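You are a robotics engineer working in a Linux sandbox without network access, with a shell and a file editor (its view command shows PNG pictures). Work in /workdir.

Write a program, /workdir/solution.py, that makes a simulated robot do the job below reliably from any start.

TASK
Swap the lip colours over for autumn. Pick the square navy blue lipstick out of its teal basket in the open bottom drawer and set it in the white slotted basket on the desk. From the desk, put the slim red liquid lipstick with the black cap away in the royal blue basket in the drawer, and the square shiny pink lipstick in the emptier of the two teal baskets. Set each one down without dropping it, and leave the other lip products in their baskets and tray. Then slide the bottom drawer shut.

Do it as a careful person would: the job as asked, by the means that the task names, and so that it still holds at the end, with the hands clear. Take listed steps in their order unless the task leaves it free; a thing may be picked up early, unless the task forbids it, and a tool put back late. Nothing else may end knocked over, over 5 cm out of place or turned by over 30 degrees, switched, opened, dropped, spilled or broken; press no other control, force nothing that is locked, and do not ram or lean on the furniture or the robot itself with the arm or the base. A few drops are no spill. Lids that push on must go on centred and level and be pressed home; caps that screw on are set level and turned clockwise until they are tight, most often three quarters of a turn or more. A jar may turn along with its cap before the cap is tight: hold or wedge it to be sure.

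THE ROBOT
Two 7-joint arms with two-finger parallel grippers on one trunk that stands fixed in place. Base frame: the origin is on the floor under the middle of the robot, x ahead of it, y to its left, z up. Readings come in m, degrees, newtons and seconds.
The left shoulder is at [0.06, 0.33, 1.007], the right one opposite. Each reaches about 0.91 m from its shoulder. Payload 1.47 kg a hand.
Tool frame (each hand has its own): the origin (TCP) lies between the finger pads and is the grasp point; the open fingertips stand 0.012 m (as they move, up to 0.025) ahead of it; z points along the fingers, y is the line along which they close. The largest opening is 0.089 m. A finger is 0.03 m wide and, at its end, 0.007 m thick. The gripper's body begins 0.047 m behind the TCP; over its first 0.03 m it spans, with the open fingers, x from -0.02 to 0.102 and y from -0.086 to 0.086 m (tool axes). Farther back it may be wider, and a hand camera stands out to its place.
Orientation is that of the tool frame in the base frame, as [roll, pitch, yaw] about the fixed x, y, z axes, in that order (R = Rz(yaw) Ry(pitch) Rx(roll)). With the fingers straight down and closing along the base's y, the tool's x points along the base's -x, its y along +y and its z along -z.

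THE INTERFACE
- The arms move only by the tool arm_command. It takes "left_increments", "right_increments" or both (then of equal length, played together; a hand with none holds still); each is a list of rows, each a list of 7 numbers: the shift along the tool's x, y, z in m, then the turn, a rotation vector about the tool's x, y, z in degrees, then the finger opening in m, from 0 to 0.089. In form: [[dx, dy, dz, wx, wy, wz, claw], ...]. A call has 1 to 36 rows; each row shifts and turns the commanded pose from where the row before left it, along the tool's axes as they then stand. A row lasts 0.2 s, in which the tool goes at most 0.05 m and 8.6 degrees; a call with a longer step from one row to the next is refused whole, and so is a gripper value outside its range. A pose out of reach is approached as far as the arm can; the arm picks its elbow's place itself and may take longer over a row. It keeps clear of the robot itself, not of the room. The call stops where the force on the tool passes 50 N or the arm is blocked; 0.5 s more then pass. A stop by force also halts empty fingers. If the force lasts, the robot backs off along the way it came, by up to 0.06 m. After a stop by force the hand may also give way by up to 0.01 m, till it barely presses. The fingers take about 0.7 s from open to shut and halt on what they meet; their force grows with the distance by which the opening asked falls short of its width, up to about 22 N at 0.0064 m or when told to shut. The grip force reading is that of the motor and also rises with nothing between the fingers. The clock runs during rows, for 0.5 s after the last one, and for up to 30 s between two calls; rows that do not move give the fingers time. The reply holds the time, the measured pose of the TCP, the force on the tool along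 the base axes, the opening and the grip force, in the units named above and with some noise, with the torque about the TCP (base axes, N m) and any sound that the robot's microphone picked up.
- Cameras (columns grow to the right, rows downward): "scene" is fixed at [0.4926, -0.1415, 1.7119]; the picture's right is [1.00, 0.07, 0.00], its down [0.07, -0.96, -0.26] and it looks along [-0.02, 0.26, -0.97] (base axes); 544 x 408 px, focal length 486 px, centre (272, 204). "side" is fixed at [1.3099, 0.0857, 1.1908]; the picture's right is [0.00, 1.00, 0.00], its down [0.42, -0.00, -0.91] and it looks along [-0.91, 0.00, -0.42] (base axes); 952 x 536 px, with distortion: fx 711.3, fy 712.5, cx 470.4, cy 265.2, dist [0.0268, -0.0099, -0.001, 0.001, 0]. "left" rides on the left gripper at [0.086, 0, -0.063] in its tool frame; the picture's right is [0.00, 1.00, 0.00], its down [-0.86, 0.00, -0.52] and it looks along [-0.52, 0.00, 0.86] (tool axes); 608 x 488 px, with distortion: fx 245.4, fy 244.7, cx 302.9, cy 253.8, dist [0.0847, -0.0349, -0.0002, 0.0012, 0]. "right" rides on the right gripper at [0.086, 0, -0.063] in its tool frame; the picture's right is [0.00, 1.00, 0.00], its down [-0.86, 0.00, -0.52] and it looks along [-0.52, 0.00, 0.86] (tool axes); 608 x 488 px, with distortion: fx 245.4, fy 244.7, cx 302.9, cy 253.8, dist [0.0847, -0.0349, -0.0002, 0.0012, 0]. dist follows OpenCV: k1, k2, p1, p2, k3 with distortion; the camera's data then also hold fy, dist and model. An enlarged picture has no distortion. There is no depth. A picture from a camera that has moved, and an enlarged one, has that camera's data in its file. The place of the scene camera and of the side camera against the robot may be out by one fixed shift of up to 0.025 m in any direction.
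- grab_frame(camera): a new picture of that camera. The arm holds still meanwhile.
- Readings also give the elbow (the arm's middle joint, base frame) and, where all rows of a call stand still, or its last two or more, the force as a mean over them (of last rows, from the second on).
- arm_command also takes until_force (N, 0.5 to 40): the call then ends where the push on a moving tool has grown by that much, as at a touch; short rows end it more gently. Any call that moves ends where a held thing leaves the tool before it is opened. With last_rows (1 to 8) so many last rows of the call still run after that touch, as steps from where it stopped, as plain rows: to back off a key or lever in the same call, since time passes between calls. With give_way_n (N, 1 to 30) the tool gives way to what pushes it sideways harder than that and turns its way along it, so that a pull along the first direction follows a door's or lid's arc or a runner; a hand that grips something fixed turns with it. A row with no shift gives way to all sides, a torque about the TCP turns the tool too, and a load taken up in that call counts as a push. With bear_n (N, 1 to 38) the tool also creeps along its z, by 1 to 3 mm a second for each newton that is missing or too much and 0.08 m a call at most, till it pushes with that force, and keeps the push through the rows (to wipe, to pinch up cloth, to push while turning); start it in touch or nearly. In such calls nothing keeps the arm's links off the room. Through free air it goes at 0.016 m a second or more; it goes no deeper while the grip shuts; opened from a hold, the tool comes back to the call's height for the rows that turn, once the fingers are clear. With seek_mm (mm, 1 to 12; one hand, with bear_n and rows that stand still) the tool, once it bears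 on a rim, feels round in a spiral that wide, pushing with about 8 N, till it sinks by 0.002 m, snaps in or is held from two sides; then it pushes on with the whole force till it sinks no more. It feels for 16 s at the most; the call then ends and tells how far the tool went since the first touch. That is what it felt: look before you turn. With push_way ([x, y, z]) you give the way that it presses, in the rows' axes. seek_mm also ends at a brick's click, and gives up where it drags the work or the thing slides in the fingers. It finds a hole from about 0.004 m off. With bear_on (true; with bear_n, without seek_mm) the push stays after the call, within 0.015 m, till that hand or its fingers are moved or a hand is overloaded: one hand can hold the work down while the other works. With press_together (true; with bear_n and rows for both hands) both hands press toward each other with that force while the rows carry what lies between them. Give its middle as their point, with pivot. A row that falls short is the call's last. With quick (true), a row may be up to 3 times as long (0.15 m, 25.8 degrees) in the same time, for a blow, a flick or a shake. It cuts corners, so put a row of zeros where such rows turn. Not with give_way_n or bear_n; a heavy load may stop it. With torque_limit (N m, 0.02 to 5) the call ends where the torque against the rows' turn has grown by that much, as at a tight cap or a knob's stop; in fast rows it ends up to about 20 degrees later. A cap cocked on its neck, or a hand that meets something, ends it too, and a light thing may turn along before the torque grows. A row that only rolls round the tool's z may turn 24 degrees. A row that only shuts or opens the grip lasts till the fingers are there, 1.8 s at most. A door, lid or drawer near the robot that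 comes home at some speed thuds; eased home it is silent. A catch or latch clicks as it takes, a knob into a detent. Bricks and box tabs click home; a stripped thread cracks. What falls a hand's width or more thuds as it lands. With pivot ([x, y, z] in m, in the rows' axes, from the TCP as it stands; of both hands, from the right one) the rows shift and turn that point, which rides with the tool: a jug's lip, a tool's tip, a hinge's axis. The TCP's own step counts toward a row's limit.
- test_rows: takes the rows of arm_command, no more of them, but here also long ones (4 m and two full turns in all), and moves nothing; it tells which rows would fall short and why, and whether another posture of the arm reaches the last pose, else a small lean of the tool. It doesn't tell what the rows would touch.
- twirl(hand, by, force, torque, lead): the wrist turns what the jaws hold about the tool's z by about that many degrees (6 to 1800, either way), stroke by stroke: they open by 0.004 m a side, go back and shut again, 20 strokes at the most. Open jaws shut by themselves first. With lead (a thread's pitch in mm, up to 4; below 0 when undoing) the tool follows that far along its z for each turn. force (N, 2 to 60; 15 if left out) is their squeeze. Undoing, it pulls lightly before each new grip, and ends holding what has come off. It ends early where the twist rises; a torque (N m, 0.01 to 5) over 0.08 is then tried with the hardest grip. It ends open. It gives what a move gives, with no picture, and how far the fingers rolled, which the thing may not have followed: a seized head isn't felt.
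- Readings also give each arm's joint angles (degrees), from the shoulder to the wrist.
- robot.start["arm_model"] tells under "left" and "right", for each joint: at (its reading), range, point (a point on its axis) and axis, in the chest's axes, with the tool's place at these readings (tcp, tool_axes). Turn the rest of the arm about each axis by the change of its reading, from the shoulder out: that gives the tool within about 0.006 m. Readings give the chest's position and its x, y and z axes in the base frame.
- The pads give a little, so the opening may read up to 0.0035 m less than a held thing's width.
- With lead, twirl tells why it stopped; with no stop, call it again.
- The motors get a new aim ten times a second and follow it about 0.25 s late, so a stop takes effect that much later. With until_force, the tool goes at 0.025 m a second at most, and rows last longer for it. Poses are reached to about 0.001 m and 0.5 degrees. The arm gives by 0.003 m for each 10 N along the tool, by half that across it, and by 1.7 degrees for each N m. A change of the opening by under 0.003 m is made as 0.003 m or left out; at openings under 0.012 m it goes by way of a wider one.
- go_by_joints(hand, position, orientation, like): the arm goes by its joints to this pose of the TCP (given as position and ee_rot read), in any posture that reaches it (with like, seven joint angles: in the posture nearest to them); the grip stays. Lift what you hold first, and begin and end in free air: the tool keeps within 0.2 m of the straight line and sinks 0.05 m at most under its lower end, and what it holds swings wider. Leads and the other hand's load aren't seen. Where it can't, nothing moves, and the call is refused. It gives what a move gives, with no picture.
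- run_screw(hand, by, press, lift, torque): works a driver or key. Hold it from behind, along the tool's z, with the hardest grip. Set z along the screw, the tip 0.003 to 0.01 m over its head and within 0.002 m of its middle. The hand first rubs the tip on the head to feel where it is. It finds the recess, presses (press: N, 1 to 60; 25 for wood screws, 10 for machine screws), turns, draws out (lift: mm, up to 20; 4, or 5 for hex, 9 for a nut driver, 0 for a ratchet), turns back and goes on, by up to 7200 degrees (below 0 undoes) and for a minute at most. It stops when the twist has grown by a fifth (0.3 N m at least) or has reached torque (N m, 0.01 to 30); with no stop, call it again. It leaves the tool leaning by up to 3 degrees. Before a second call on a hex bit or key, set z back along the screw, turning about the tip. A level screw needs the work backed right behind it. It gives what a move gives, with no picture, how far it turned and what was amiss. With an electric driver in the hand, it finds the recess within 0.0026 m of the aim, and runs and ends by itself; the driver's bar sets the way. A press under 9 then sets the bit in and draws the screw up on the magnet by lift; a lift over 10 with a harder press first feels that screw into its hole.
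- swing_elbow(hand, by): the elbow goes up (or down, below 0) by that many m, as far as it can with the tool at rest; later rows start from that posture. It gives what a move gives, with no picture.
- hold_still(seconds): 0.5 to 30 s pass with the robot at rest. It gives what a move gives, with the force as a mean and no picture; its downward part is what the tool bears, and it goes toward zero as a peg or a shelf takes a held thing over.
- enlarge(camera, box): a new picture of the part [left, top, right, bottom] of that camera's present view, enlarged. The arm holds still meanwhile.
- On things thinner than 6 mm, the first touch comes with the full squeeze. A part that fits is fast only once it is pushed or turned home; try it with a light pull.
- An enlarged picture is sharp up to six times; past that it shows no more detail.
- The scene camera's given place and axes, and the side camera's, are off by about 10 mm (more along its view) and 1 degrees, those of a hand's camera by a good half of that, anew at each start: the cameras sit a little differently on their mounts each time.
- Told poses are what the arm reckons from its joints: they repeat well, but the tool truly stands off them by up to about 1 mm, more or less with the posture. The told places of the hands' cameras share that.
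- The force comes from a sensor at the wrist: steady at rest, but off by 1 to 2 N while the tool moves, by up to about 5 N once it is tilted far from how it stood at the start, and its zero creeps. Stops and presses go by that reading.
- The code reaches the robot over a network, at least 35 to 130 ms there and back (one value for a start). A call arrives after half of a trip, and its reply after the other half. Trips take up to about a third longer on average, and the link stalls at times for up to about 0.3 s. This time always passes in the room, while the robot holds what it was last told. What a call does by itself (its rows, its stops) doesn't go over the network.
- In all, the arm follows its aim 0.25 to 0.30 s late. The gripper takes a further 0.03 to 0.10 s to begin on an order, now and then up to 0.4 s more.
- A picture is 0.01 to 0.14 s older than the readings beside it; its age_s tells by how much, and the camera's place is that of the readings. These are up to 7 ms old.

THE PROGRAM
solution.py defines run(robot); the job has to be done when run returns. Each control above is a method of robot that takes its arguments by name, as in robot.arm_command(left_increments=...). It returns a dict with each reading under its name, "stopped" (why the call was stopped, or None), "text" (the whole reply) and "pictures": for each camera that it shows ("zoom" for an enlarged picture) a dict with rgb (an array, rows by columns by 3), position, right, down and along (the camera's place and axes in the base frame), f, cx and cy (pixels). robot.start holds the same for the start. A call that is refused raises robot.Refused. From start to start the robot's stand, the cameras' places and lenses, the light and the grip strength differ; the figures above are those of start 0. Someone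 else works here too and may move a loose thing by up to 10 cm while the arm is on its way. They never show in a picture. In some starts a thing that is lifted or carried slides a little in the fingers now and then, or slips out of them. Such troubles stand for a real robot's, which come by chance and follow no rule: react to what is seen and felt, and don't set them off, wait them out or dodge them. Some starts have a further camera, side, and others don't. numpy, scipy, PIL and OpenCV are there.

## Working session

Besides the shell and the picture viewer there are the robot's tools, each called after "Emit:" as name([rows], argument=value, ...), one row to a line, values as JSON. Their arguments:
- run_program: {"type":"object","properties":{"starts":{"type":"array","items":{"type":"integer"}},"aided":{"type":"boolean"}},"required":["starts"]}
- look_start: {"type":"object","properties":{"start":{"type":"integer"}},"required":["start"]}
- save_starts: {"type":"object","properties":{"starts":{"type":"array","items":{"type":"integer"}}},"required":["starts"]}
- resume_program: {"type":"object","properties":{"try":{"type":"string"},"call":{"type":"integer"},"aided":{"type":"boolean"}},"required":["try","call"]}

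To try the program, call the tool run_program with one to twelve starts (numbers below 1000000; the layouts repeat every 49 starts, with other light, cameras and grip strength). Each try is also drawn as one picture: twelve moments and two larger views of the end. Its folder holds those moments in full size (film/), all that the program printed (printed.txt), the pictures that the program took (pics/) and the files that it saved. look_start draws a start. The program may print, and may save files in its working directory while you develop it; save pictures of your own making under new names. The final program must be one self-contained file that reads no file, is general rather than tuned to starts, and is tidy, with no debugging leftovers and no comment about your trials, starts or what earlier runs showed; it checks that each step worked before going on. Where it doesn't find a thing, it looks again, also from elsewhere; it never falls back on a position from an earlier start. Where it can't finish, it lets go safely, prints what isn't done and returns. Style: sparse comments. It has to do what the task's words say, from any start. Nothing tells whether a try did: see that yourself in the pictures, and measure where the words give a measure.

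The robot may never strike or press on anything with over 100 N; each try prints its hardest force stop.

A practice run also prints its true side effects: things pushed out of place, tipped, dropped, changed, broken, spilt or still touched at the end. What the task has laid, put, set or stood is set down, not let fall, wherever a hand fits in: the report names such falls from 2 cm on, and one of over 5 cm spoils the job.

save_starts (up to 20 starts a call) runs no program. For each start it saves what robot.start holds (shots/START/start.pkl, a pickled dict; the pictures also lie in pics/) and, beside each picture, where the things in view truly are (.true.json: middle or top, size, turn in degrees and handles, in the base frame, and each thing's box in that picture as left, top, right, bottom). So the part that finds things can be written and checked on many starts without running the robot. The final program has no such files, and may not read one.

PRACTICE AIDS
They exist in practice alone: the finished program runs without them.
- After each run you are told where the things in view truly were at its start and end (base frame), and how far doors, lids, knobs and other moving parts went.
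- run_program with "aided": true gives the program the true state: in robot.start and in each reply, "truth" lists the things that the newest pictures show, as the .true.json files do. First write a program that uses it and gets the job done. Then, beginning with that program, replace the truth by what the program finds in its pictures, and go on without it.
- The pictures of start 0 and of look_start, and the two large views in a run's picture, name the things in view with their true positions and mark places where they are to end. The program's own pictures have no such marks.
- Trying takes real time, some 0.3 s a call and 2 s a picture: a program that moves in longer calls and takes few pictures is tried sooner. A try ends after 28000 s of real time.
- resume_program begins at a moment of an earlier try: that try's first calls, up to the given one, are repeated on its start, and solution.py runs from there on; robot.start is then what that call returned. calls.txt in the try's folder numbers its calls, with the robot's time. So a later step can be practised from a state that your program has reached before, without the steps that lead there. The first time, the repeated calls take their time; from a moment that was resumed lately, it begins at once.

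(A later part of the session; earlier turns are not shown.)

Emit:
run_program(starts=[560585,85728,490391,835230,339021,63020,218657,430635,819680,568689,27081,630591])

```text
start 560585: the program ran to its end; ended at 218 s after 83 calls; force stops 0; side effects: none; picture: runs/016_start560585/film.png
truly, at the start (base frame, m): navy-cased mocha lipstick middle [0.459, -0.098, 0.74], turned 163.0 degrees; white basket top [0.67, 0.2, 0.722], turned -90.0 degrees; red liquid lipstick middle [0.46, 0.156, 0.728], turned 180.0 degrees; blue basket top [0.493, -0.247, 0.73], turned 179.0 degrees; pink-cased rose lipstick middle [0.53, 0.16, 0.735], turned 180.0 degrees; nudes basket top [0.482, -0.082, 0.73], turned -179.0 degrees; lip drawer middle [0.55, -0.183, 0.747], slid to 0.32 (shut 0.0, open 0.32); bronzer compact lid middle [0.535, -0.38, 0.93], turned to -0.0 degrees (shut 0.0, open 125.0); bronzer compact middle [0.535, -0.38, 0.924], turned 180.0 degrees; beige concealer middle [0.46, -0.398, 0.928], turned 180.0 degrees; pink-cased rose lipstick cap middle [0.53, 0.16, 0.767], turned 180.0 degrees; blush compact lid middle [0.625, -0.38, 0.93], turned to -0.0 degrees (shut 0.0, open 125.0); blush compact middle [0.625, -0.38, 0.924], turned 180.0 degrees; beige concealer cap middle [0.46, -0.419, 0.928], turned 180.0 degrees; teal-cased black mascara middle [0.475, -0.401, 0.832], turned 180.0 degrees; blue basket middle [0.493, -0.247, 0.756], turned 179.0 degrees
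truly, at the end (base frame, m): navy-cased mocha lipstick middle [0.67, 0.212, 0.732], turned -75.0 degrees; white basket top [0.67, 0.2, 0.722], turned -90.0 degrees; red liquid lipstick middle [0.5, -0.549, 0.749], turned 176.0 degrees; pink-cased rose lipstick middle [0.481, -0.41, 0.745], turned -179.0 degrees; lip drawer middle [0.55, -0.503, 0.747], slid to -0.0 (shut 0.0, open 0.32); hand mirror middle [0.55, -0.47, 1.026], turned -172.0 degrees; bronzer compact lid middle [0.535, -0.38, 0.93], turned to -0.0 degrees (shut 0.0, open 125.0); face drawer middle [0.55, -0.503, 0.939], slid to 0.0 (shut 0.0, open 0.32); comb middle [0.55, -0.62, 1.022], turned 174.0 degrees; blush compact lid middle [0.625, -0.38, 0.93], turned to -0.0 degrees (shut 0.0, open 125.0); pink-cased rose lipstick cap middle [0.481, -0.41, 0.777], turned -179.0 degrees; eye drawer middle [0.55, -0.503, 0.843], slid to 0.0 (shut 0.0, open 0.32); green eyeshadow palette lid middle [0.585, -0.38, 0.834], turned to -0.0 degrees (shut 0.0, open 125.0); nudes basket middle [0.482, -0.403, 0.756], turned -179.0 degrees; slim gold-cased sand lipstick cap middle [0.474, -0.362, 0.737], turned 88.0 degrees; bronze-cased brown lipstick cap middle [0.481, -0.343, 0.739], turned 91.0 degrees
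truly, parts that move: lip drawer slides from 0 (shut) to 320 (open) mm: 320 at the start, -0 to 320 on the way, -0 at the end; bronzer compact lid turns from 0 (shut) to 125 (open) degrees: -0 at the start, -0 to -0 on the way, -0 at the end; blush compact lid turns from 0 (shut) to 125 (open) degrees: -0 at the start, -0 to -0 on the way, -0 at the end; green eyeshadow palette lid turns from 0 (shut) to 125 (open) degrees: -0 at the start, -0 to -0 on the way, -0 at the end; face drawer slides from 0 (shut) to 320 (open) mm: 0 at the start, 0 to 0 on the way, 0 at the end; clear-capped taupe lipstick sleeve turns from 0 (shut) to 540 (open) degrees: 0 at the start, 0 to 0 on the way, 0 at the end; eye drawer slides from 0 (shut) to 320 (open) mm: 0 at the start, 0 to 0 on the way, 0 at the end

start 85728: the program ran to its end; ended at 209 s after 76 calls; force stops 0; side effects: none; picture: runs/016_start85728/film.png
truly, at the start (base frame, m): navy-cased mocha lipstick middle [0.509, -0.098, 0.74], turned 163.0 degrees; white basket top [0.72, 0.2, 0.722], turned -90.0 degrees; red liquid lipstick middle [0.51, 0.156, 0.728], turned 180.0 degrees; blue basket top [0.543, -0.247, 0.73], turned 179.0 degrees; pink-cased rose lipstick middle [0.58, 0.16, 0.735], turned 180.0 degrees; nudes basket top [0.532, -0.083, 0.73], turned -179.0 degrees; lip drawer middle [0.6, -0.183, 0.747], slid to 0.32 (shut 0.0, open 0.32); beige concealer middle [0.51, -0.398, 0.928], turned 180.0 degrees; bronzer compact lid middle [0.585, -0.38, 0.93], turned to -0.0 degrees (shut 0.0, open 125.0); bronzer compact middle [0.585, -0.38, 0.924], turned 180.0 degrees; pink-cased rose lipstick cap middle [0.58, 0.16, 0.767], turned 180.0 degrees; red liquid lipstick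 cap middle [0.51, 0.136, 0.728], turned 180.0 degrees; beige concealer cap middle [0.51, -0.419, 0.928], turned 180.0 degrees; hand mirror middle [0.6, -0.47, 1.026], turned -172.0 degrees; teal-cased black mascara middle [0.525, -0.401, 0.832], turned 180.0 degrees; blush compact lid middle [0.675, -0.38, 0.93], turned to -0.0 degrees (shut 0.0, open 125.0)
truly, at the end (base frame, m): navy-cased mocha lipstick middle [0.705, 0.2, 0.732], turned -90.0 degrees; white basket top [0.72, 0.2, 0.722], turned -90.0 degrees; red liquid lipstick middle [0.55, -0.554, 0.747], turned 175.0 degrees; pink-cased rose lipstick middle [0.525, -0.402, 0.745], turned -178.0 degrees; lip drawer middle [0.6, -0.503, 0.747], slid to -0.0 (shut 0.0, open 0.32); beige concealer cap middle [0.51, -0.419, 0.928], turned 180.0 degrees; hand mirror middle [0.6, -0.47, 1.026], turned -172.0 degrees; face drawer middle [0.6, -0.503, 0.939], slid to 0.0 (shut 0.0, open 0.32); comb middle [0.6, -0.62, 1.022], turned 174.0 degrees; pink-cased rose lipstick cap middle [0.525, -0.402, 0.777], turned -178.0 degrees; eye drawer middle [0.6, -0.503, 0.843], slid to 0.0 (shut 0.0, open 0.32)
truly, parts that move: lip drawer slides from 0 (shut) to 320 (open) mm: 320 at the start, -0 to 320 on the way, -0 at the end; bronzer compact lid turns from 0 (shut) to 125 (open) degrees: -0 at the start, -0 to -0 on the way, -0 at the end; blush compact lid turns from 0 (shut) to 125 (open) degrees: -0 at the start, -0 to -0 on the way, -0 at the end; face drawer slides from 0 (shut) to 320 (open) mm: 0 at the start, 0 to 0 on the way, 0 at the end; eye drawer slides from 0 (shut) to 320 (open) mm: 0 at the start, 0 to 0 on the way, 0 at the end; clear-capped taupe lipstick sleeve turns from 0 (shut) to 540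 (open) degrees: 0 at the start, 0 to 0 on the way, 0 at the end; green eyeshadow palette lid turns from 0 (shut) to 125 (open) degrees: -0 at the start, -0 to -0 on the way, -0 at the end

start 490391: the program ran to its end; ended at 205 s after 76 calls; force stops 0; side effects: none; picture: runs/016_start490391/film.png
truly, at the start (base frame, m): navy-cased mocha lipstick middle [0.509, -0.098, 0.74], turned 163.0 degrees; white basket top [0.72, 0.2, 0.722], turned -90.0 degrees; red liquid lipstick middle [0.51, 0.156, 0.728], turned 180.0 degrees; blue basket top [0.543, -0.247, 0.73], turned 179.0 degrees; pink-cased rose lipstick middle [0.58, 0.16, 0.735], turned 180.0 degrees; nudes basket top [0.532, -0.083, 0.73], turned -179.0 degrees; lip drawer middle [0.6, -0.183, 0.747], slid to 0.32 (shut 0.0, open 0.32); bronzer compact middle [0.585, -0.38, 0.924], turned 180.0 degrees; pink-cased rose lipstick cap middle [0.58, 0.16, 0.767], turned 180.0 degrees; teal-cased black mascara middle [0.525, -0.401, 0.832], turned 180.0 degrees; hand mirror middle [0.6, -0.47, 1.026], turned -172.0 degrees; red liquid lipstick cap middle [0.51, 0.136, 0.728], turned 180.0 degrees; blue basket middle [0.543, -0.247, 0.756], turned 179.0 degrees; copper lip gloss middle [0.518, -0.237, 0.738], turned 177.0 degrees; navy-cased mocha lipstick cap middle [0.499, -0.13, 0.74], turned 163.0 degrees; copper lip gloss cap middle [0.517, -0.258, 0.738], turned 177.0 degrees
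truly, at the end (base frame, m): navy-cased mocha lipstick middle [0.703, 0.201, 0.732], turned -90.0 degrees; white basket top [0.72, 0.2, 0.722], turned -90.0 degrees; red liquid lipstick middle [0.55, -0.551, 0.747], turned 175.0 degrees; pink-cased rose lipstick middle [0.532, -0.402, 0.745], turned -179.0 degrees; lip drawer middle [0.6, -0.503, 0.747], slid to -0.0 (shut 0.0, open 0.32); hand mirror middle [0.6, -0.47, 1.026], turned -172.0 degrees; bronzer compact middle [0.585, -0.38, 0.924], turned 180.0 degrees; pressed foundation compact lid middle [0.585, -0.475, 0.93], turned to -0.0 degrees (shut 0.0, open 125.0); face drawer middle [0.6, -0.503, 0.939], slid to 0.0 (shut 0.0, open 0.32); teal-cased black mascara cap middle [0.525, -0.426, 0.832], turned 180.0 degrees; comb middle [0.6, -0.62, 1.022], turned 174.0 degrees; pink-cased rose lipstick cap middle [0.532, -0.402, 0.777], turned -179.0 degrees; eye drawer middle [0.6, -0.503, 0.843], slid to 0.0 (shut 0.0, open 0.32); blush compact middle [0.675, -0.38, 0.924], turned 180.0 degrees
truly, parts that move: lip drawer slides from 0 (shut) to 320 (open) mm: 320 at the start, -0 to 320 on the way, -0 at the end; pressed foundation compact lid turns from 0 (shut) to 125 (open) degrees: -0 at the start, -0 to -0 on the way, -0 at the end; face drawer slides from 0 (shut) to 320 (open) mm: 0 at the start, 0 to 0 on the way, 0 at the end; eye drawer slides from 0 (shut) to 320 (open) mm: 0 at the start, 0 to 0 on the way, 0 at the end; clear-capped taupe lipstick sleeve turns from 0 (shut) to 540 (open) degrees: 0 at the start, 0 to 0 on the way, 0 at the end; green eyeshadow palette lid turns from 0 (shut) to 125 (open) degrees: -0 at the start, -0 to -0 on the way, -0 at the end

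start 835230: the program ran to its end; ended at 224 s after 85 calls; force stops 0; side effects: none; picture: runs/016_start835230/film.png
truly, at the start (base frame, m): navy-cased mocha lipstick middle [0.459, -0.098, 0.74], turned 163.0 degrees; white basket top [0.67, 0.2, 0.722], turned -90.0 degrees; red liquid lipstick middle [0.46, 0.156, 0.728], turned 180.0 degrees; blue basket top [0.493, -0.247, 0.73], turned 179.0 degrees; pink-cased rose lipstick middle [0.53, 0.16, 0.735], turned 180.0 degrees; nudes basket top [0.482, -0.082, 0.73], turned -179.0 degrees; lip drawer middle [0.55, -0.183, 0.747], slid to 0.32 (shut 0.0, open 0.32); pink-cased rose lipstick cap middle [0.53, 0.16, 0.767], turned 180.0 degrees; red liquid lipstick cap middle [0.46, 0.136, 0.728], turned 180.0 degrees; beige concealer middle [0.46, -0.398, 0.928], turned 180.0 degrees; bronzer compact lid middle [0.535, -0.38, 0.93], turned to -0.0 degrees (shut 0.0, open 125.0); bronzer compact middle [0.535, -0.38, 0.924], turned 180.0 degrees; bronze-cased brown lipstick middle [0.511, -0.022, 0.739], turned 91.0 degrees; white basket middle [0.67, 0.2, 0.748], turned -90.0 degrees; bronze-cased brown lipstick cap middle [0.481, -0.022, 0.739], turned 91.0 degrees; slim gold-cased sand lipstick middle [0.503, -0.042, 0.737], turned 88.0 degrees
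truly, at the end (base frame, m): navy-cased mocha lipstick middle [0.671, 0.183, 0.732], turned 0.0 degrees; white basket top [0.67, 0.2, 0.722], turned -90.0 degrees; red liquid lipstick middle [0.499, -0.549, 0.749], turned 176.0 degrees; pink-cased rose lipstick middle [0.473, -0.401, 0.745], turned -179.0 degrees; lip drawer middle [0.55, -0.503, 0.747], slid to 0.0 (shut 0.0, open 0.32); hand mirror middle [0.55, -0.47, 1.026], turned -172.0 degrees; beige concealer middle [0.46, -0.398, 0.928], turned 180.0 degrees; bronzer compact lid middle [0.535, -0.38, 0.93], turned to -0.0 degrees (shut 0.0, open 125.0); bronzer compact middle [0.535, -0.38, 0.924], turned 180.0 degrees; face drawer middle [0.55, -0.503, 0.939], slid to 0.0 (shut 0.0, open 0.32); nude lip liner middle [0.448, -0.415, 0.828], turned 180.0 degrees; teal-cased black mascara middle [0.475, -0.401, 0.832], turned 180.0 degrees; comb middle [0.55, -0.62, 1.022], turned 174.0 degrees; pink-cased rose lipstick cap middle [0.473, -0.401, 0.777], turned -179.0 degrees; blush compact middle [0.625, -0.38, 0.924], turned 180.0 degrees; eye drawer middle [0.55, -0.503, 0.843], slid to 0.0 (shut 0.0, open 0.32)
truly, parts that move: lip drawer slides from 0 (shut) to 320 (open) mm: 320 at the start, -0 to 320 on the way, 0 at the end; bronzer compact lid turns from 0 (shut) to 125 (open) degrees: -0 at the start, -0 to -0 on the way, -0 at the end; blush compact lid turns from 0 (shut) to 125 (open) degrees: -0 at the start, -0 to -0 on the way, -0 at the end; face drawer slides from 0 (shut) to 320 (open) mm: 0 at the start, 0 to 0 on the way, 0 at the end; clear-capped taupe lipstick sleeve turns from 0 (shut) to 540 (open) degrees: 0 at the start, 0 to 0 on the way, 0 at the end; eye drawer slides from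 0 (shut) to 320 (open) mm: 0 at the start, 0 to 0 on the way, 0 at the end

start 339021: the program ran to its end; ended at 208 s after 76 calls; force stops 0; side effects: none; picture: runs/016_start339021/film.png
truly, at the start (base frame, m): navy-cased mocha lipstick middle [0.509, -0.098, 0.74], turned 163.0 degrees; white basket top [0.72, 0.2, 0.722], turned -90.0 degrees; red liquid lipstick middle [0.51, 0.156, 0.728], turned 180.0 degrees; blue basket top [0.543, -0.247, 0.73], turned 179.0 degrees; pink-cased rose lipstick middle [0.58, 0.16, 0.735], turned 180.0 degrees; nudes basket top [0.532, -0.083, 0.73], turned -179.0 degrees; lip drawer middle [0.6, -0.183, 0.747], slid to 0.32 (shut 0.0, open 0.32); blue basket middle [0.543, -0.247, 0.756], turned 179.0 degrees; teal-cased black mascara middle [0.525, -0.401, 0.832], turned 180.0 degrees; gold-cased chestnut lipstick cap middle [0.617, -0.24, 0.757], turned 177.0 degrees; gold-cased chestnut lipstick middle [0.619, -0.199, 0.757], turned 177.0 degrees; black-cased dark red lipstick middle [0.563, -0.225, 0.739], turned 177.0 degrees; plum liquid lipstick middle [0.539, -0.237, 0.738], turned 177.0 degrees; copper lip gloss middle [0.518, -0.237, 0.738], turned 177.0 degrees; green eyeshadow palette lid middle [0.635, -0.38, 0.834], turned to -0.0 degrees (shut 0.0, open 125.0); coral lip gloss middle [0.635, -0.231, 0.757], turned 174.0 degrees
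truly, at the end (base frame, m): navy-cased mocha lipstick middle [0.705, 0.2, 0.732], turned -90.0 degrees; white basket top [0.72, 0.2, 0.722], turned -90.0 degrees; red liquid lipstick middle [0.55, -0.551, 0.747], turned 174.0 degrees; pink-cased rose lipstick middle [0.533, -0.411, 0.745], turned -179.0 degrees; lip drawer middle [0.6, -0.503, 0.747], slid to -0.0 (shut 0.0, open 0.32); hand mirror middle [0.6, -0.47, 1.026], turned -172.0 degrees; face drawer middle [0.6, -0.503, 0.939], slid to 0.0 (shut 0.0, open 0.32); comb middle [0.6, -0.62, 1.022], turned 174.0 degrees; violet-cased blue mascara cap middle [0.499, -0.597, 0.833], turned -179.0 degrees; pink-cased rose lipstick cap middle [0.533, -0.411, 0.777], turned -179.0 degrees; green liquid eyeshadow cap middle [0.524, -0.596, 0.832], turned 177.0 degrees; eye drawer middle [0.6, -0.503, 0.843], slid to 0.0 (shut 0.0, open 0.32)
truly, parts that move: lip drawer slides from 0 (shut) to 320 (open) mm: 320 at the start, -0 to 320 on the way, -0 at the end; green eyeshadow palette lid turns from 0 (shut) to 125 (open) degrees: -0 at the start, -0 to -0 on the way, -0 at the end; face drawer slides from 0 (shut) to 320 (open) mm: 0 at the start, 0 to 0 on the way, 0 at the end; eye drawer slides from 0 (shut) to 320 (open) mm: 0 at the start, 0 to 0 on the way, 0 at the end; highlighter compact lid turns from 0 (shut) to 125 (open) degrees: -0 at the start, -0 to -0 on the way, -0 at the end; clear-capped taupe lipstick sleeve turns from 0 (shut) to 540 (open) degrees: 0 at the start, 0 to 0 on the way, 0 at the end

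start 63020: the program ran to its end; ended at 569 s after 206 calls; force stops 0; side effects: none; picture: runs/016_start63020/film.png
truly, at the start (base frame, m): navy-cased mocha lipstick middle [0.609, -0.098, 0.74], turned 163.0 degrees; white basket top [0.82, 0.2, 0.722], turned -90.0 degrees; red liquid lipstick middle [0.61, 0.156, 0.728], turned 180.0 degrees; blue basket top [0.643, -0.247, 0.73], turned 179.0 degrees; pink-cased rose lipstick middle [0.68, 0.16, 0.735], turned 180.0 degrees; nudes basket top [0.632, -0.083, 0.73], turned -179.0 degrees; lip drawer middle [0.7, -0.183, 0.747], slid to 0.32 (shut 0.0, open 0.32); beige concealer middle [0.61, -0.398, 0.928], turned 180.0 degrees; beige concealer cap middle [0.61, -0.419, 0.928], turned 180.0 degrees; nude lip liner middle [0.598, -0.415, 0.828], turned 180.0 degrees; teal-cased black mascara middle [0.625, -0.401, 0.832], turned 180.0 degrees; copper lip gloss cap middle [0.617, -0.258, 0.738], turned 177.0 degrees; copper lip gloss middle [0.618, -0.237, 0.738], turned 177.0 degrees; blue basket middle [0.643, -0.247, 0.756], turned 179.0 degrees; plum liquid lipstick cap middle [0.638, -0.259, 0.738], turned 177.0 degrees; plum liquid lipstick middle [0.639, -0.237, 0.738], turned 177.0 degrees
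truly, at the end (base frame, m): navy-cased mocha lipstick middle [0.804, 0.2, 0.732], turned -90.0 degrees; white basket top [0.82, 0.2, 0.722], turned -90.0 degrees; red liquid lipstick middle [0.63, -0.577, 0.746], turned -3.0 degrees; pink-cased rose lipstick middle [0.625, -0.412, 0.745], turned 91.0 degrees; nudes basket top [0.632, -0.402, 0.73], turned -179.0 degrees; lip drawer middle [0.7, -0.503, 0.747], slid to -0.0 (shut 0.0, open 0.32); beige concealer middle [0.61, -0.398, 0.928], turned 180.0 degrees; beige concealer cap middle [0.61, -0.419, 0.928], turned 180.0 degrees; hand mirror middle [0.7, -0.47, 1.026], turned -172.0 degrees; nude lip liner middle [0.598, -0.415, 0.828], turned 180.0 degrees
truly, parts that move: lip drawer slides from 0 (shut) to 320 (open) mm: 320 at the start, -0 to 320 on the way, -0 at the end; clear-capped taupe lipstick sleeve turns from 0 (shut) to 540 (open) degrees: 0 at the start, 0 to 0 on the way, 0 at the end

start 218657: the program ran to its end; ended at 200 s after 76 calls; force stops 0; side effects: none; picture: runs/016_start218657/film.png
truly, at the start (base frame, m): navy-cased mocha lipstick middle [0.509, -0.098, 0.74], turned 163.0 degrees; white basket top [0.72, 0.2, 0.722], turned -90.0 degrees; red liquid lipstick middle [0.51, 0.156, 0.728], turned 180.0 degrees; blue basket top [0.543, -0.247, 0.73], turned 179.0 degrees; pink-cased rose lipstick middle [0.58, 0.16, 0.735], turned 180.0 degrees; nudes basket top [0.532, -0.083, 0.73], turned -179.0 degrees; lip drawer middle [0.6, -0.183, 0.747], slid to 0.32 (shut 0.0, open 0.32); teal-cased black mascara middle [0.525, -0.401, 0.832], turned 180.0 degrees; blue basket middle [0.543, -0.247, 0.756], turned 179.0 degrees; nude lip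 liner middle [0.498, -0.415, 0.828], turned 180.0 degrees; copper lip gloss middle [0.518, -0.237, 0.738], turned 177.0 degrees; plum liquid lipstick middle [0.539, -0.237, 0.738], turned 177.0 degrees; black-cased dark red lipstick middle [0.563, -0.225, 0.739], turned 177.0 degrees; copper lip gloss cap middle [0.517, -0.258, 0.738], turned 177.0 degrees; black-cased dark red lipstick cap middle [0.56, -0.267, 0.739], turned 177.0 degrees; plum liquid lipstick cap middle [0.538, -0.259, 0.738], turned 177.0 degrees
truly, at the end (base frame, m): navy-cased mocha lipstick middle [0.703, 0.2, 0.732], turned -89.0 degrees; white basket top [0.721, 0.199, 0.722], turned -90.0 degrees; red liquid lipstick middle [0.549, -0.553, 0.745], turned 175.0 degrees; pink-cased rose lipstick middle [0.532, -0.412, 0.745], turned -179.0 degrees; lip drawer middle [0.6, -0.503, 0.747], slid to -0.0 (shut 0.0, open 0.32); hand mirror middle [0.6, -0.47, 1.026], turned -172.0 degrees; face drawer middle [0.6, -0.503, 0.939], slid to 0.0 (shut 0.0, open 0.32); comb middle [0.6, -0.62, 1.022], turned 174.0 degrees; violet-cased blue mascara cap middle [0.499, -0.597, 0.833], turned -179.0 degrees; pink-cased rose lipstick cap middle [0.532, -0.412, 0.777], turned -179.0 degrees; green liquid eyeshadow cap middle [0.524, -0.596, 0.832], turned 177.0 degrees; eye drawer middle [0.6, -0.503, 0.843], slid to 0.0 (shut 0.0, open 0.32)
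truly, parts that move: lip drawer slides from 0 (shut) to 320 (open) mm: 320 at the start, -0 to 320 on the way, -0 at the end; pressed foundation compact lid turns from 0 (shut) to 125 (open) degrees: -0 at the start, -0 to -0 on the way, -0 at the end; face drawer slides from 0 (shut) to 320 (open) mm: 0 at the start, 0 to 0 on the way, 0 at the end; eye drawer slides from 0 (shut) to 320 (open) mm: 0 at the start, 0 to 0 on the way, 0 at the end; clear-capped taupe lipstick sleeve turns from 0 (shut) to 540 (open) degrees: 0 at the start, 0 to 0 on the way, 0 at the end; green eyeshadow palette lid turns from 0 (shut) to 125 (open) degrees: -0 at the start, -0 to -0 on the way, -0 at the end; highlighter compact lid turns from 0 (shut) to 125 (open) degrees: -0 at the start, -0 to -0 on the way, -0 at the end

start 430635: the program ran to its end; ended at 200 s after 76 calls; force stops 0; side effects: none; picture: runs/016_start430635/film.png
truly, at the start (base frame, m): navy-cased mocha lipstick middle [0.509, -0.098, 0.74], turned 163.0 degrees; white basket top [0.72, 0.2, 0.722], turned -90.0 degrees; red liquid lipstick middle [0.51, 0.156, 0.728], turned 180.0 degrees; blue basket top [0.543, -0.247, 0.73], turned 179.0 degrees; pink-cased rose lipstick middle [0.58, 0.16, 0.735], turned 180.0 degrees; nudes basket top [0.532, -0.083, 0.73], turned -179.0 degrees; lip drawer middle [0.6, -0.183, 0.747], slid to 0.32 (shut 0.0, open 0.32); beige concealer middle [0.51, -0.398, 0.928], turned 180.0 degrees; pink-cased rose lipstick cap middle [0.58, 0.16, 0.767], turned 180.0 degrees; bronzer compact lid middle [0.585, -0.38, 0.93], turned to -0.0 degrees (shut 0.0, open 125.0); red liquid lipstick cap middle [0.51, 0.136, 0.728], turned 180.0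 degrees; teal-cased black mascara middle [0.525, -0.401, 0.832], turned 180.0 degrees; navy-cased mocha lipstick cap middle [0.499, -0.13, 0.74], turned 163.0 degrees; blue basket middle [0.543, -0.247, 0.756], turned 179.0 degrees; copper lip gloss middle [0.518, -0.237, 0.738], turned 177.0 degrees; plum liquid lipstick middle [0.539, -0.237, 0.738], turned 177.0 degrees
truly, at the end (base frame, m): navy-cased mocha lipstick middle [0.703, 0.2, 0.732], turned -90.0 degrees; white basket top [0.721, 0.199, 0.722], turned -90.0 degrees; red liquid lipstick middle [0.551, -0.553, 0.748], turned 174.0 degrees; pink-cased rose lipstick middle [0.532, -0.403, 0.745], turned -179.0 degrees; lip drawer middle [0.6, -0.503, 0.747], slid to -0.0 (shut 0.0, open 0.32); beige concealer middle [0.51, -0.398, 0.928], turned 180.0 degrees; hand mirror middle [0.6, -0.47, 1.026], turned -172.0 degrees; bronzer compact lid middle [0.585, -0.38, 0.93], turned to -0.0 degrees (shut 0.0, open 125.0); face drawer middle [0.6, -0.503, 0.939], slid to 0.0 (shut 0.0, open 0.32); comb middle [0.6, -0.62, 1.022], turned 174.0 degrees; pink-cased rose lipstick cap middle [0.532, -0.403, 0.777], turned -179.0 degrees; eye drawer middle [0.6, -0.503, 0.843], slid to 0.0 (shut 0.0, open 0.32); blush compact lid middle [0.675, -0.38, 0.93], turned to -0.0 degrees (shut 0.0, open 125.0)
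truly, parts that move: lip drawer slides from 0 (shut) to 320 (open) mm: 320 at the start, -0 to 320 on the way, -0 at the end; bronzer compact lid turns from 0 (shut) to 125 (open) degrees: -0 at the start, -0 to -0 on the way, -0 at the end; blush compact lid turns from 0 (shut) to 125 (open) degrees: -0 at the start, -0 to -0 on the way, -0 at the end; face drawer slides from 0 (shut) to 320 (open) mm: 0 at the start, 0 to 0 on the way, 0 at the end; eye drawer slides from 0 (shut) to 320 (open) mm: 0 at the start, 0 to 0 on the way, 0 at the end; clear-capped taupe lipstick sleeve turns from 0 (shut) to 540 (open) degrees: 0 at the start, 0 to 0 on the way, 0 at the end; green eyeshadow palette lid turns from 0 (shut) to 125 (open) degrees: -0 at the start, -0 to -0 on the way, -0 at the end

start 819680: the program ran to its end; ended at 205 s after 75 calls; force stops 0; side effects: none; picture: runs/016_start819680/film.png
truly, at the start (base frame, m): navy-cased mocha lipstick middle [0.509, 0.002, 0.74], turned 163.0 degrees; white basket top [0.72, 0.3, 0.722], turned -90.0 degrees; red liquid lipstick middle [0.51, 0.256, 0.728], turned 180.0 degrees; blue basket top [0.543, -0.147, 0.73], turned 179.0 degrees; pink-cased rose lipstick middle [0.58, 0.26, 0.735], turned 180.0 degrees; nudes basket top [0.532, 0.017, 0.73], turned -179.0 degrees; lip drawer middle [0.6, -0.083, 0.747], slid to 0.32 (shut 0.0, open 0.32); bronzer compact lid middle [0.585, -0.28, 0.93], turned to -0.0 degrees (shut 0.0, open 125.0); navy-cased mocha lipstick cap middle [0.499, -0.03, 0.74], turned 163.0 degrees; blue basket middle [0.543, -0.147, 0.756], turned 179.0 degrees; copper lip gloss middle [0.518, -0.137, 0.738], turned 177.0 degrees; nudes basket middle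 [0.532, 0.017, 0.756], turned -179.0 degrees; plum liquid lipstick middle [0.539, -0.137, 0.738], turned 177.0 degrees; teal-cased black mascara middle [0.525, -0.301, 0.832], turned 180.0 degrees; black-cased dark red lipstick middle [0.563, -0.125, 0.739], turned 177.0 degrees; nude lip liner middle [0.498, -0.315, 0.828], turned 180.0 degrees
truly, at the end (base frame, m): navy-cased mocha lipstick middle [0.721, 0.3, 0.732], turned -91.0 degrees; white basket top [0.721, 0.3, 0.722], turned -90.0 degrees; red liquid lipstick middle [0.532, -0.447, 0.746], turned 177.0 degrees; pink-cased rose lipstick middle [0.525, -0.304, 0.745], turned -179.0 degrees; nudes basket top [0.532, -0.303, 0.73], turned -179.0 degrees; lip drawer middle [0.6, -0.403, 0.747], slid to -0.0 (shut 0.0, open 0.32); hand mirror middle [0.6, -0.37, 1.026], turned -172.0 degrees; contour palette lid middle [0.532, -0.51, 0.93], turned to -0.0 degrees (shut 0.0, open 125.0); comb middle [0.6, -0.52, 1.022], turned 174.0 degrees; face drawer middle [0.6, -0.403, 0.939], slid to 0.0 (shut 0.0, open 0.32); violet-cased blue mascara middle [0.499, -0.474, 0.833], turned -179.0 degrees; violet-cased blue mascara cap middle [0.499, -0.497, 0.833], turned -179.0 degrees; green liquid eyeshadow middle [0.525, -0.478, 0.832], turned 177.0 degrees; green liquid eyeshadow cap middle [0.524, -0.496, 0.832], turned 177.0 degrees; gold liquid eyeshadow middle [0.555, -0.457, 0.832], turned -176.0 degrees; green basket middle [0.652, -0.5, 0.948], turned -179.0 degrees
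truly, parts that move: lip drawer slides from 0 (shut) to 320 (open) mm: 320 at the start, -0 to 320 on the way, -0 at the end; bronzer compact lid turns from 0 (shut) to 125 (open) degrees: -0 at the start, -0 to -0 on the way, -0 at the end; contour palette lid turns from 0 (shut) to 125 (open) degrees: -0 at the start, -0 to -0 on the way, -0 at the end; face drawer slides from 0 (shut) to 320 (open) mm: 0 at the start, 0 to 0 on the way, 0 at the end; clear-capped taupe lipstick sleeve turns from 0 (shut) to 540 (open) degrees: 0 at the start, 0 to 0 on the way, 0 at the end; green eyeshadow palette lid turns from 0 (shut) to 125 (open) degrees: -0 at the start, -0 to -0 on the way, -0 at the end

start 568689: the program ran to its end; ended at 208 s after 84 calls; force stops 0; side effects: none; picture: runs/016_start568689/film.png
truly, at the start (base frame, m): navy-cased mocha lipstick middle [0.459, -0.148, 0.74], turned 163.0 degrees; white basket top [0.67, 0.15, 0.722], turned -90.0 degrees; red liquid lipstick middle [0.46, 0.106, 0.728], turned 180.0 degrees; blue basket top [0.493, -0.297, 0.73], turned 179.0 degrees; pink-cased rose lipstick middle [0.53, 0.11, 0.735], turned 180.0 degrees; nudes basket top [0.482, -0.132, 0.73], turned -179.0 degrees; lip drawer middle [0.55, -0.233, 0.747], slid to 0.32 (shut 0.0, open 0.32); pink-cased rose lipstick cap middle [0.53, 0.11, 0.767], turned 180.0 degrees; beige concealer middle [0.46, -0.448, 0.928], turned 180.0 degrees; red liquid lipstick cap middle [0.46, 0.086, 0.728], turned 180.0 degrees; bronzer compact lid middle [0.535, -0.43, 0.93], turned to -0.0 degrees (shut 0.0, open 125.0); bronzer compact middle [0.535, -0.43, 0.924], turned 180.0 degrees; hand mirror middle [0.55, -0.52, 1.026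], turned -172.0 degrees; bronze-cased brown lipstick cap middle [0.481, -0.072, 0.739], turned 91.0 degrees; bronze-cased brown lipstick middle [0.511, -0.072, 0.739], turned 91.0 degrees; teal-cased black mascara middle [0.475, -0.451, 0.832], turned 180.0 degrees
truly, at the end (base frame, m): navy-cased mocha lipstick middle [0.654, 0.153, 0.732], turned -74.0 degrees; white basket top [0.671, 0.15, 0.722], turned -90.0 degrees; red liquid lipstick middle [0.501, -0.602, 0.747], turned 175.0 degrees; pink-cased rose lipstick middle [0.483, -0.452, 0.745], turned -179.0 degrees; lip drawer middle [0.55, -0.553, 0.747], slid to -0.0 (shut 0.0, open 0.32); hand mirror middle [0.55, -0.52, 1.026], turned -172.0 degrees; bronzer compact lid middle [0.535, -0.43, 0.93], turned to -0.0 degrees (shut 0.0, open 125.0); face drawer middle [0.55, -0.553, 0.939], slid to 0.0 (shut 0.0, open 0.32); comb middle [0.55, -0.67, 1.022], turned 174.0 degrees; blush compact lid middle [0.625, -0.43, 0.93], turned to -0.0 degrees (shut 0.0, open 125.0); pink-cased rose lipstick cap middle [0.483, -0.452, 0.777], turned -179.0 degrees; eye drawer middle [0.55, -0.553, 0.843], slid to 0.0 (shut 0.0, open 0.32); green eyeshadow palette lid middle [0.585, -0.43, 0.834], turned to -0.0 degrees (shut 0.0, open 125.0); nudes basket middle [0.482, -0.453, 0.756], turned -179.0 degrees; green basket middle [0.602, -0.65, 0.948], turned -179.0 degrees
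truly, parts that move: lip drawer slides from 0 (shut) to 320 (open) mm: 320 at the start, -0 to 320 on the way, -0 at the end; bronzer compact lid turns from 0 (shut) to 125 (open) degrees: -0 at the start, -0 to -0 on the way, -0 at the end; blush compact lid turns from 0 (shut) to 125 (open) degrees: -0 at the start, -0 to -0 on the way, -0 at the end; face drawer slides from 0 (shut) to 320 (open) mm: 0 at the start, 0 to 0 on the way, 0 at the end; eye drawer slides from 0 (shut) to 320 (open) mm: 0 at the start, 0 to 0 on the way, 0 at the end; clear-capped taupe lipstick sleeve turns from 0 (shut) to 540 (open) degrees: 0 at the start, 0 to 0 on the way, 0 at the end; green eyeshadow palette lid turns from 0 (shut) to 125 (open) degrees: -0 at the start, -0 to -0 on the way, -0 at the end

start 27081: the program ran to its end; ended at 225 s after 86 calls; force stops 0; side effects: none; picture: runs/016_start27081/film.png
truly, at the start (base frame, m): navy-cased mocha lipstick middle [0.609, -0.098, 0.74], turned 163.0 degrees; white basket top [0.82, 0.2, 0.722], turned -90.0 degrees; red liquid lipstick middle [0.61, 0.156, 0.728], turned 180.0 degrees; blue basket top [0.643, -0.247, 0.73], turned 179.0 degrees; pink-cased rose lipstick middle [0.68, 0.16, 0.735], turned 180.0 degrees; nudes basket top [0.632, -0.083, 0.73], turned -179.0 degrees; lip drawer middle [0.7, -0.183, 0.747], slid to 0.32 (shut 0.0, open 0.32); pink-cased rose lipstick cap middle [0.68, 0.16, 0.767], turned 180.0 degrees; red liquid lipstick cap middle [0.61, 0.136, 0.728], turned 180.0 degrees; bronzer compact lid middle [0.685, -0.38, 0.93], turned to -0.0 degrees (shut 0.0, open 125.0); navy-cased mocha lipstick cap middle [0.599, -0.13, 0.74], turned 163.0 degrees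; copper lip gloss middle [0.618, -0.237, 0.738], turned 177.0 degrees; hand mirror middle [0.7, -0.47, 1.026], turned -172.0 degrees; copper lip gloss cap middle [0.617, -0.258, 0.738], turned 177.0 degrees; blue basket middle [0.643, -0.247, 0.756], turned 179.0 degrees; plum liquid lipstick middle [0.639, -0.237, 0.738], turned 177.0 degrees
truly, at the end (base frame, m): navy-cased mocha lipstick middle [0.802, 0.2, 0.732], turned -90.0 degrees; white basket top [0.82, 0.2, 0.722], turned -90.0 degrees; red liquid lipstick middle [0.622, -0.569, 0.738], turned -2.0 degrees; pink-cased rose lipstick middle [0.623, -0.401, 0.745], turned -179.0 degrees; nudes basket top [0.631, -0.402, 0.73], turned -179.0 degrees; lip drawer middle [0.7, -0.503, 0.747], slid to -0.0 (shut 0.0, open 0.32); hand mirror middle [0.7, -0.47, 1.026], turned -172.0 degrees; contour palette lid middle [0.632, -0.61, 0.93], turned to -0.0 degrees (shut 0.0, open 125.0)
truly, parts that move: lip drawer slides from 0 (shut) to 320 (open) mm: 320 at the start, -0 to 320 on the way, -0 at the end; bronzer compact lid turns from 0 (shut) to 125 (open) degrees: -0 at the start, -0 to -0 on the way, -0 at the end; clear-capped taupe lipstick sleeve turns from 0 (shut) to 540 (open) degrees: 0 at the start, 0 to 0 on the way, 0 at the end; contour palette lid turns from 0 (shut) to 125 (open) degrees: -0 at the start, -0 to -0 on the way, -0 at the end; green eyeshadow palette lid turns from 0 (shut) to 125 (open) degrees: -0 at the start, -0 to -0 on the way, -0 at the end

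start 630591: the program ran to its end; ended at 347 s after 126 calls; force stops 0; side effects: none; picture: runs/016_start630591/film.png
truly, at the start (base frame, m): navy-cased mocha lipstick middle [0.609, -0.098, 0.74], turned 163.0 degrees; white basket top [0.82, 0.2, 0.722], turned -90.0 degrees; red liquid lipstick middle [0.61, 0.156, 0.728], turned 180.0 degrees; blue basket top [0.643, -0.247, 0.73], turned 179.0 degrees; pink-cased rose lipstick middle [0.68, 0.16, 0.735], turned 180.0 degrees; nudes basket top [0.632, -0.083, 0.73], turned -179.0 degrees; lip drawer middle [0.7, -0.183, 0.747], slid to 0.32 (shut 0.0, open 0.32); beige concealer middle [0.61, -0.398, 0.928], turned 180.0 degrees; beige concealer cap middle [0.61, -0.419, 0.928], turned 180.0 degrees; nude lip liner middle [0.598, -0.415, 0.828], turned 180.0 degrees; teal-cased black mascara middle [0.625, -0.401, 0.832], turned 180.0 degrees; bronzer compact lid middle [0.685, -0.38, 0.93], turned to -0.0 degrees (shut 0.0, open 125.0); copper lip gloss cap middle [0.617, -0.258, 0.738], turned 177.0 degrees; copper lip gloss middle [0.618, -0.237, 0.738], turned 177.0 degrees; blue basket middle [0.643, -0.247, 0.756], turned 179.0 degrees; plum liquid lipstick cap middle [0.638, -0.259, 0.738], turned 177.0 degrees
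truly, at the end (base frame, m): navy-cased mocha lipstick middle [0.803, 0.2, 0.732], turned -90.0 degrees; white basket top [0.82, 0.2, 0.722], turned -90.0 degrees; red liquid lipstick middle [0.636, -0.585, 0.754], turned -9.0 degrees; pink-cased rose lipstick middle [0.633, -0.403, 0.745], turned -179.0 degrees; lip drawer middle [0.7, -0.503, 0.747], slid to -0.0 (shut 0.0, open 0.32); beige concealer middle [0.61, -0.398, 0.928], turned 180.0 degrees; beige concealer cap middle [0.61, -0.419, 0.928], turned 180.0 degrees; hand mirror middle [0.7, -0.47, 1.026], turned -172.0 degrees; nude lip liner middle [0.598, -0.415, 0.828], turned 180.0 degrees
truly, parts that move: lip drawer slides from 0 (shut) to 320 (open) mm: 320 at the start, -0 to 320 on the way, -0 at the end; bronzer compact lid turns from 0 (shut) to 125 (open) degrees: -0 at the start, -0 to -0 on the way, -0 at the end; clear-capped taupe lipstick sleeve turns from 0 (shut) to 540 (open) degrees: 0 at the start, 0 to 0 on the way, 0 at the end
```

```bash
cd /workdir && md5sum solution.py /tmp/final_v1.py && ls runs | grep 016 && ls runs/016_start63020 && cat runs/016_start63020/printed.txt && cut -c1-170 runs/016_start63020/calls.txt | head -220
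```

```text
487f6a55d5b3c3c0ee265ee477f35fa6  solution.py
487f6a55d5b3c3c0ee265ee477f35fa6  /tmp/final_v1.py
016_start218657
016_start27081
016_start339021
016_start430635
016_start490391
016_start560585
016_start568689
016_start63020
016_start630591
016_start819680
016_start835230
016_start85728
calls.txt
film
film.png
pics
printed.txt
solution.py
1 2.3 s arm_command
2 4.8 s go_by_joints
3 7.2 s arm_command
4 9.5 s go_by_joints
5 14.1 s arm_command
6 14.2 s grab_frame
7 16.2 s arm_command
8 16.3 s grab_frame
9 18.3 s arm_command
10 18.4 s grab_frame
11 20.8 s arm_command
12 20.9 s grab_frame
13 26.4 s arm_command
14 26.5 s grab_frame
15 29.9 s arm_command
16 30.0 s grab_frame
17 38.4 s arm_command
18 38.5 s grab_frame
19 42.8 s arm_command
20 42.9 s grab_frame
21 47.1 s arm_command
22 48.1 s arm_command
23 49.7 s arm_command
24 52.4 s arm_command
25 58.5 s arm_command
26 58.6 s grab_frame
27 63.0 s arm_command
28 67.2 s arm_command
29 68.2 s arm_command
30 69.6 s arm_command
31 72.5 s arm_command
32 72.5 s grab_frame
33 86.9 s arm_command
34 88.8 s go_by_joints
35 92.8 s arm_command
36 92.9 s grab_frame
37 94.9 s arm_command
38 95.0 s grab_frame
39 97.0 s arm_command
40 97.1 s grab_frame
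41 99.5 s arm_command
42 99.6 s grab_frame
43 104.5 s arm_command
44 104.6 s grab_frame
45 109.5 s arm_command
46 109.5 s grab_frame
47 113.4 s arm_command
48 114.4 s arm_command
49 116.0 s arm_command
50 118.8 s arm_command
51 126.0 s arm_command
52 126.0 s grab_frame
53 129.5 s arm_command
54 131.6 s arm_command
55 133.6 s arm_command
56 138.5 s arm_command
57 143.0 s arm_command
58 146.7 s arm_command
59 147.7 s arm_command
60 149.1 s arm_command
61 151.9 s arm_command
62 152.0 s grab_frame
63 163.7 s arm_command
64 163.7 s grab_frame
65 168.5 s arm_command
66 168.6 s grab_frame
67 172.6 s arm_command
68 173.6 s arm_command
69 175.2 s arm_command
70 178.1 s arm_command
71 183.1 s arm_command
72 183.2 s grab_frame
73 186.5 s arm_command
74 188.8 s arm_command
75 190.8 s arm_command
76 197.0 s arm_command
77 201.5 s arm_command
78 205.1 s arm_command
79 206.1 s arm_command
80 207.5 s arm_command
81 210.3 s arm_command
82 210.4 s grab_frame
83 219.8 s arm_command
84 219.9 s grab_frame
85 224.6 s arm_command
86 224.7 s grab_frame
87 228.9 s arm_command
88 229.9 s arm_command
89 231.6 s arm_command
90 234.4 s arm_command
91 240.6 s arm_command
92 240.7 s grab_frame
93 244.2 s arm_command
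94 245.9 s arm_command
95 247.9 s arm_command
96 252.8 s arm_command
97 257.3 s arm_command
98 260.8 s arm_command
99 261.8 s arm_command
100 263.2 s arm_command
101 266.0 s arm_command
102 266.1 s grab_frame
103 279.2 s arm_command
104 279.3 s grab_frame
105 284.0 s arm_command
106 284.1 s grab_frame
107 288.6 s arm_command
108 289.6 s arm_command
109 291.0 s arm_command
110 293.8 s arm_command
111 298.9 s arm_command
112 298.9 s grab_frame
113 302.3 s arm_command
114 304.5 s arm_command
115 306.5 s arm_command
116 312.6 s arm_command
117 317.1 s arm_command
118 320.8 s arm_command
119 321.9 s arm_command
120 323.2 s arm_command
121 326.1 s arm_command
122 326.1 s grab_frame
123 335.2 s arm_command
124 335.3 s grab_frame
125 339.9 s arm_command
126 340.0 s grab_frame
127 344.3 s arm_command
128 345.3 s arm_command
129 346.9 s arm_command
130 349.7 s arm_command
131 356.1 s arm_command
132 356.2 s grab_frame
133 359.6 s arm_command
134 361.1 s arm_command
135 363.1 s arm_command
136 367.9 s arm_command
137 372.4 s arm_command
138 376.0 s arm_command
139 377.0 s arm_command
140 378.4 s arm_command
141 381.2 s arm_command
142 381.3 s grab_frame
143 393.2 s arm_command
144 393.4 s grab_frame
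145 398.0 s arm_command
146 398.1 s grab_frame
147 402.4 s arm_command
148 403.4 s arm_command
149 405.0 s arm_command
150 407.8 s arm_command
151 412.8 s arm_command
152 412.9 s grab_frame
153 416.2 s arm_command
154 418.6 s arm_command
155 420.6 s arm_command
156 426.9 s arm_command
157 431.4 s arm_command
158 434.9 s arm_command
159 435.9 s arm_command
160 437.3 s arm_command
161 440.1 s arm_command
162 440.1 s grab_frame
163 449.6 s arm_command
164 449.7 s grab_frame
165 454.5 s arm_command
166 454.6 s grab_frame
167 458.7 s arm_command
168 459.7 s arm_command
169 461.3 s arm_command
170 464.1 s arm_command
171 470.1 s arm_command
172 470.2 s grab_frame
173 473.5 s arm_command
174 476.4 s arm_command
175 477.4 s arm_command
176 478.8 s arm_command
177 481.0 s arm_command
178 481.1 s grab_frame
179 485.5 s arm_command
180 486.8 s go_by_joints
181 492.6 s arm_command
182 492.7 s grab_frame
183 496.8 s arm_command
184 496.8 s grab_frame
185 500.5 s arm_command
186 502.1 s arm_command
187 504.7 s arm_command
188 509.1 s arm_command
189 509.2 s grab_frame
190 512.6 s arm_command
191 516.6 s arm_command
192 517.6 s arm_command
193 519.0 s arm_command
194 521.4 s arm_command
195 521.5 s grab_frame
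196 524.0 s arm_command
197 528.6 s arm_command
198 532.2 s arm_command
199 544.2 s arm_command
200 545.6 s arm_command
201 553.5 s arm_command
202 555.1 s arm_command
203 556.7 s arm_command
204 559.1 s arm_command
205 565.3 s arm_command
206 569.0 s go_by_joints
```

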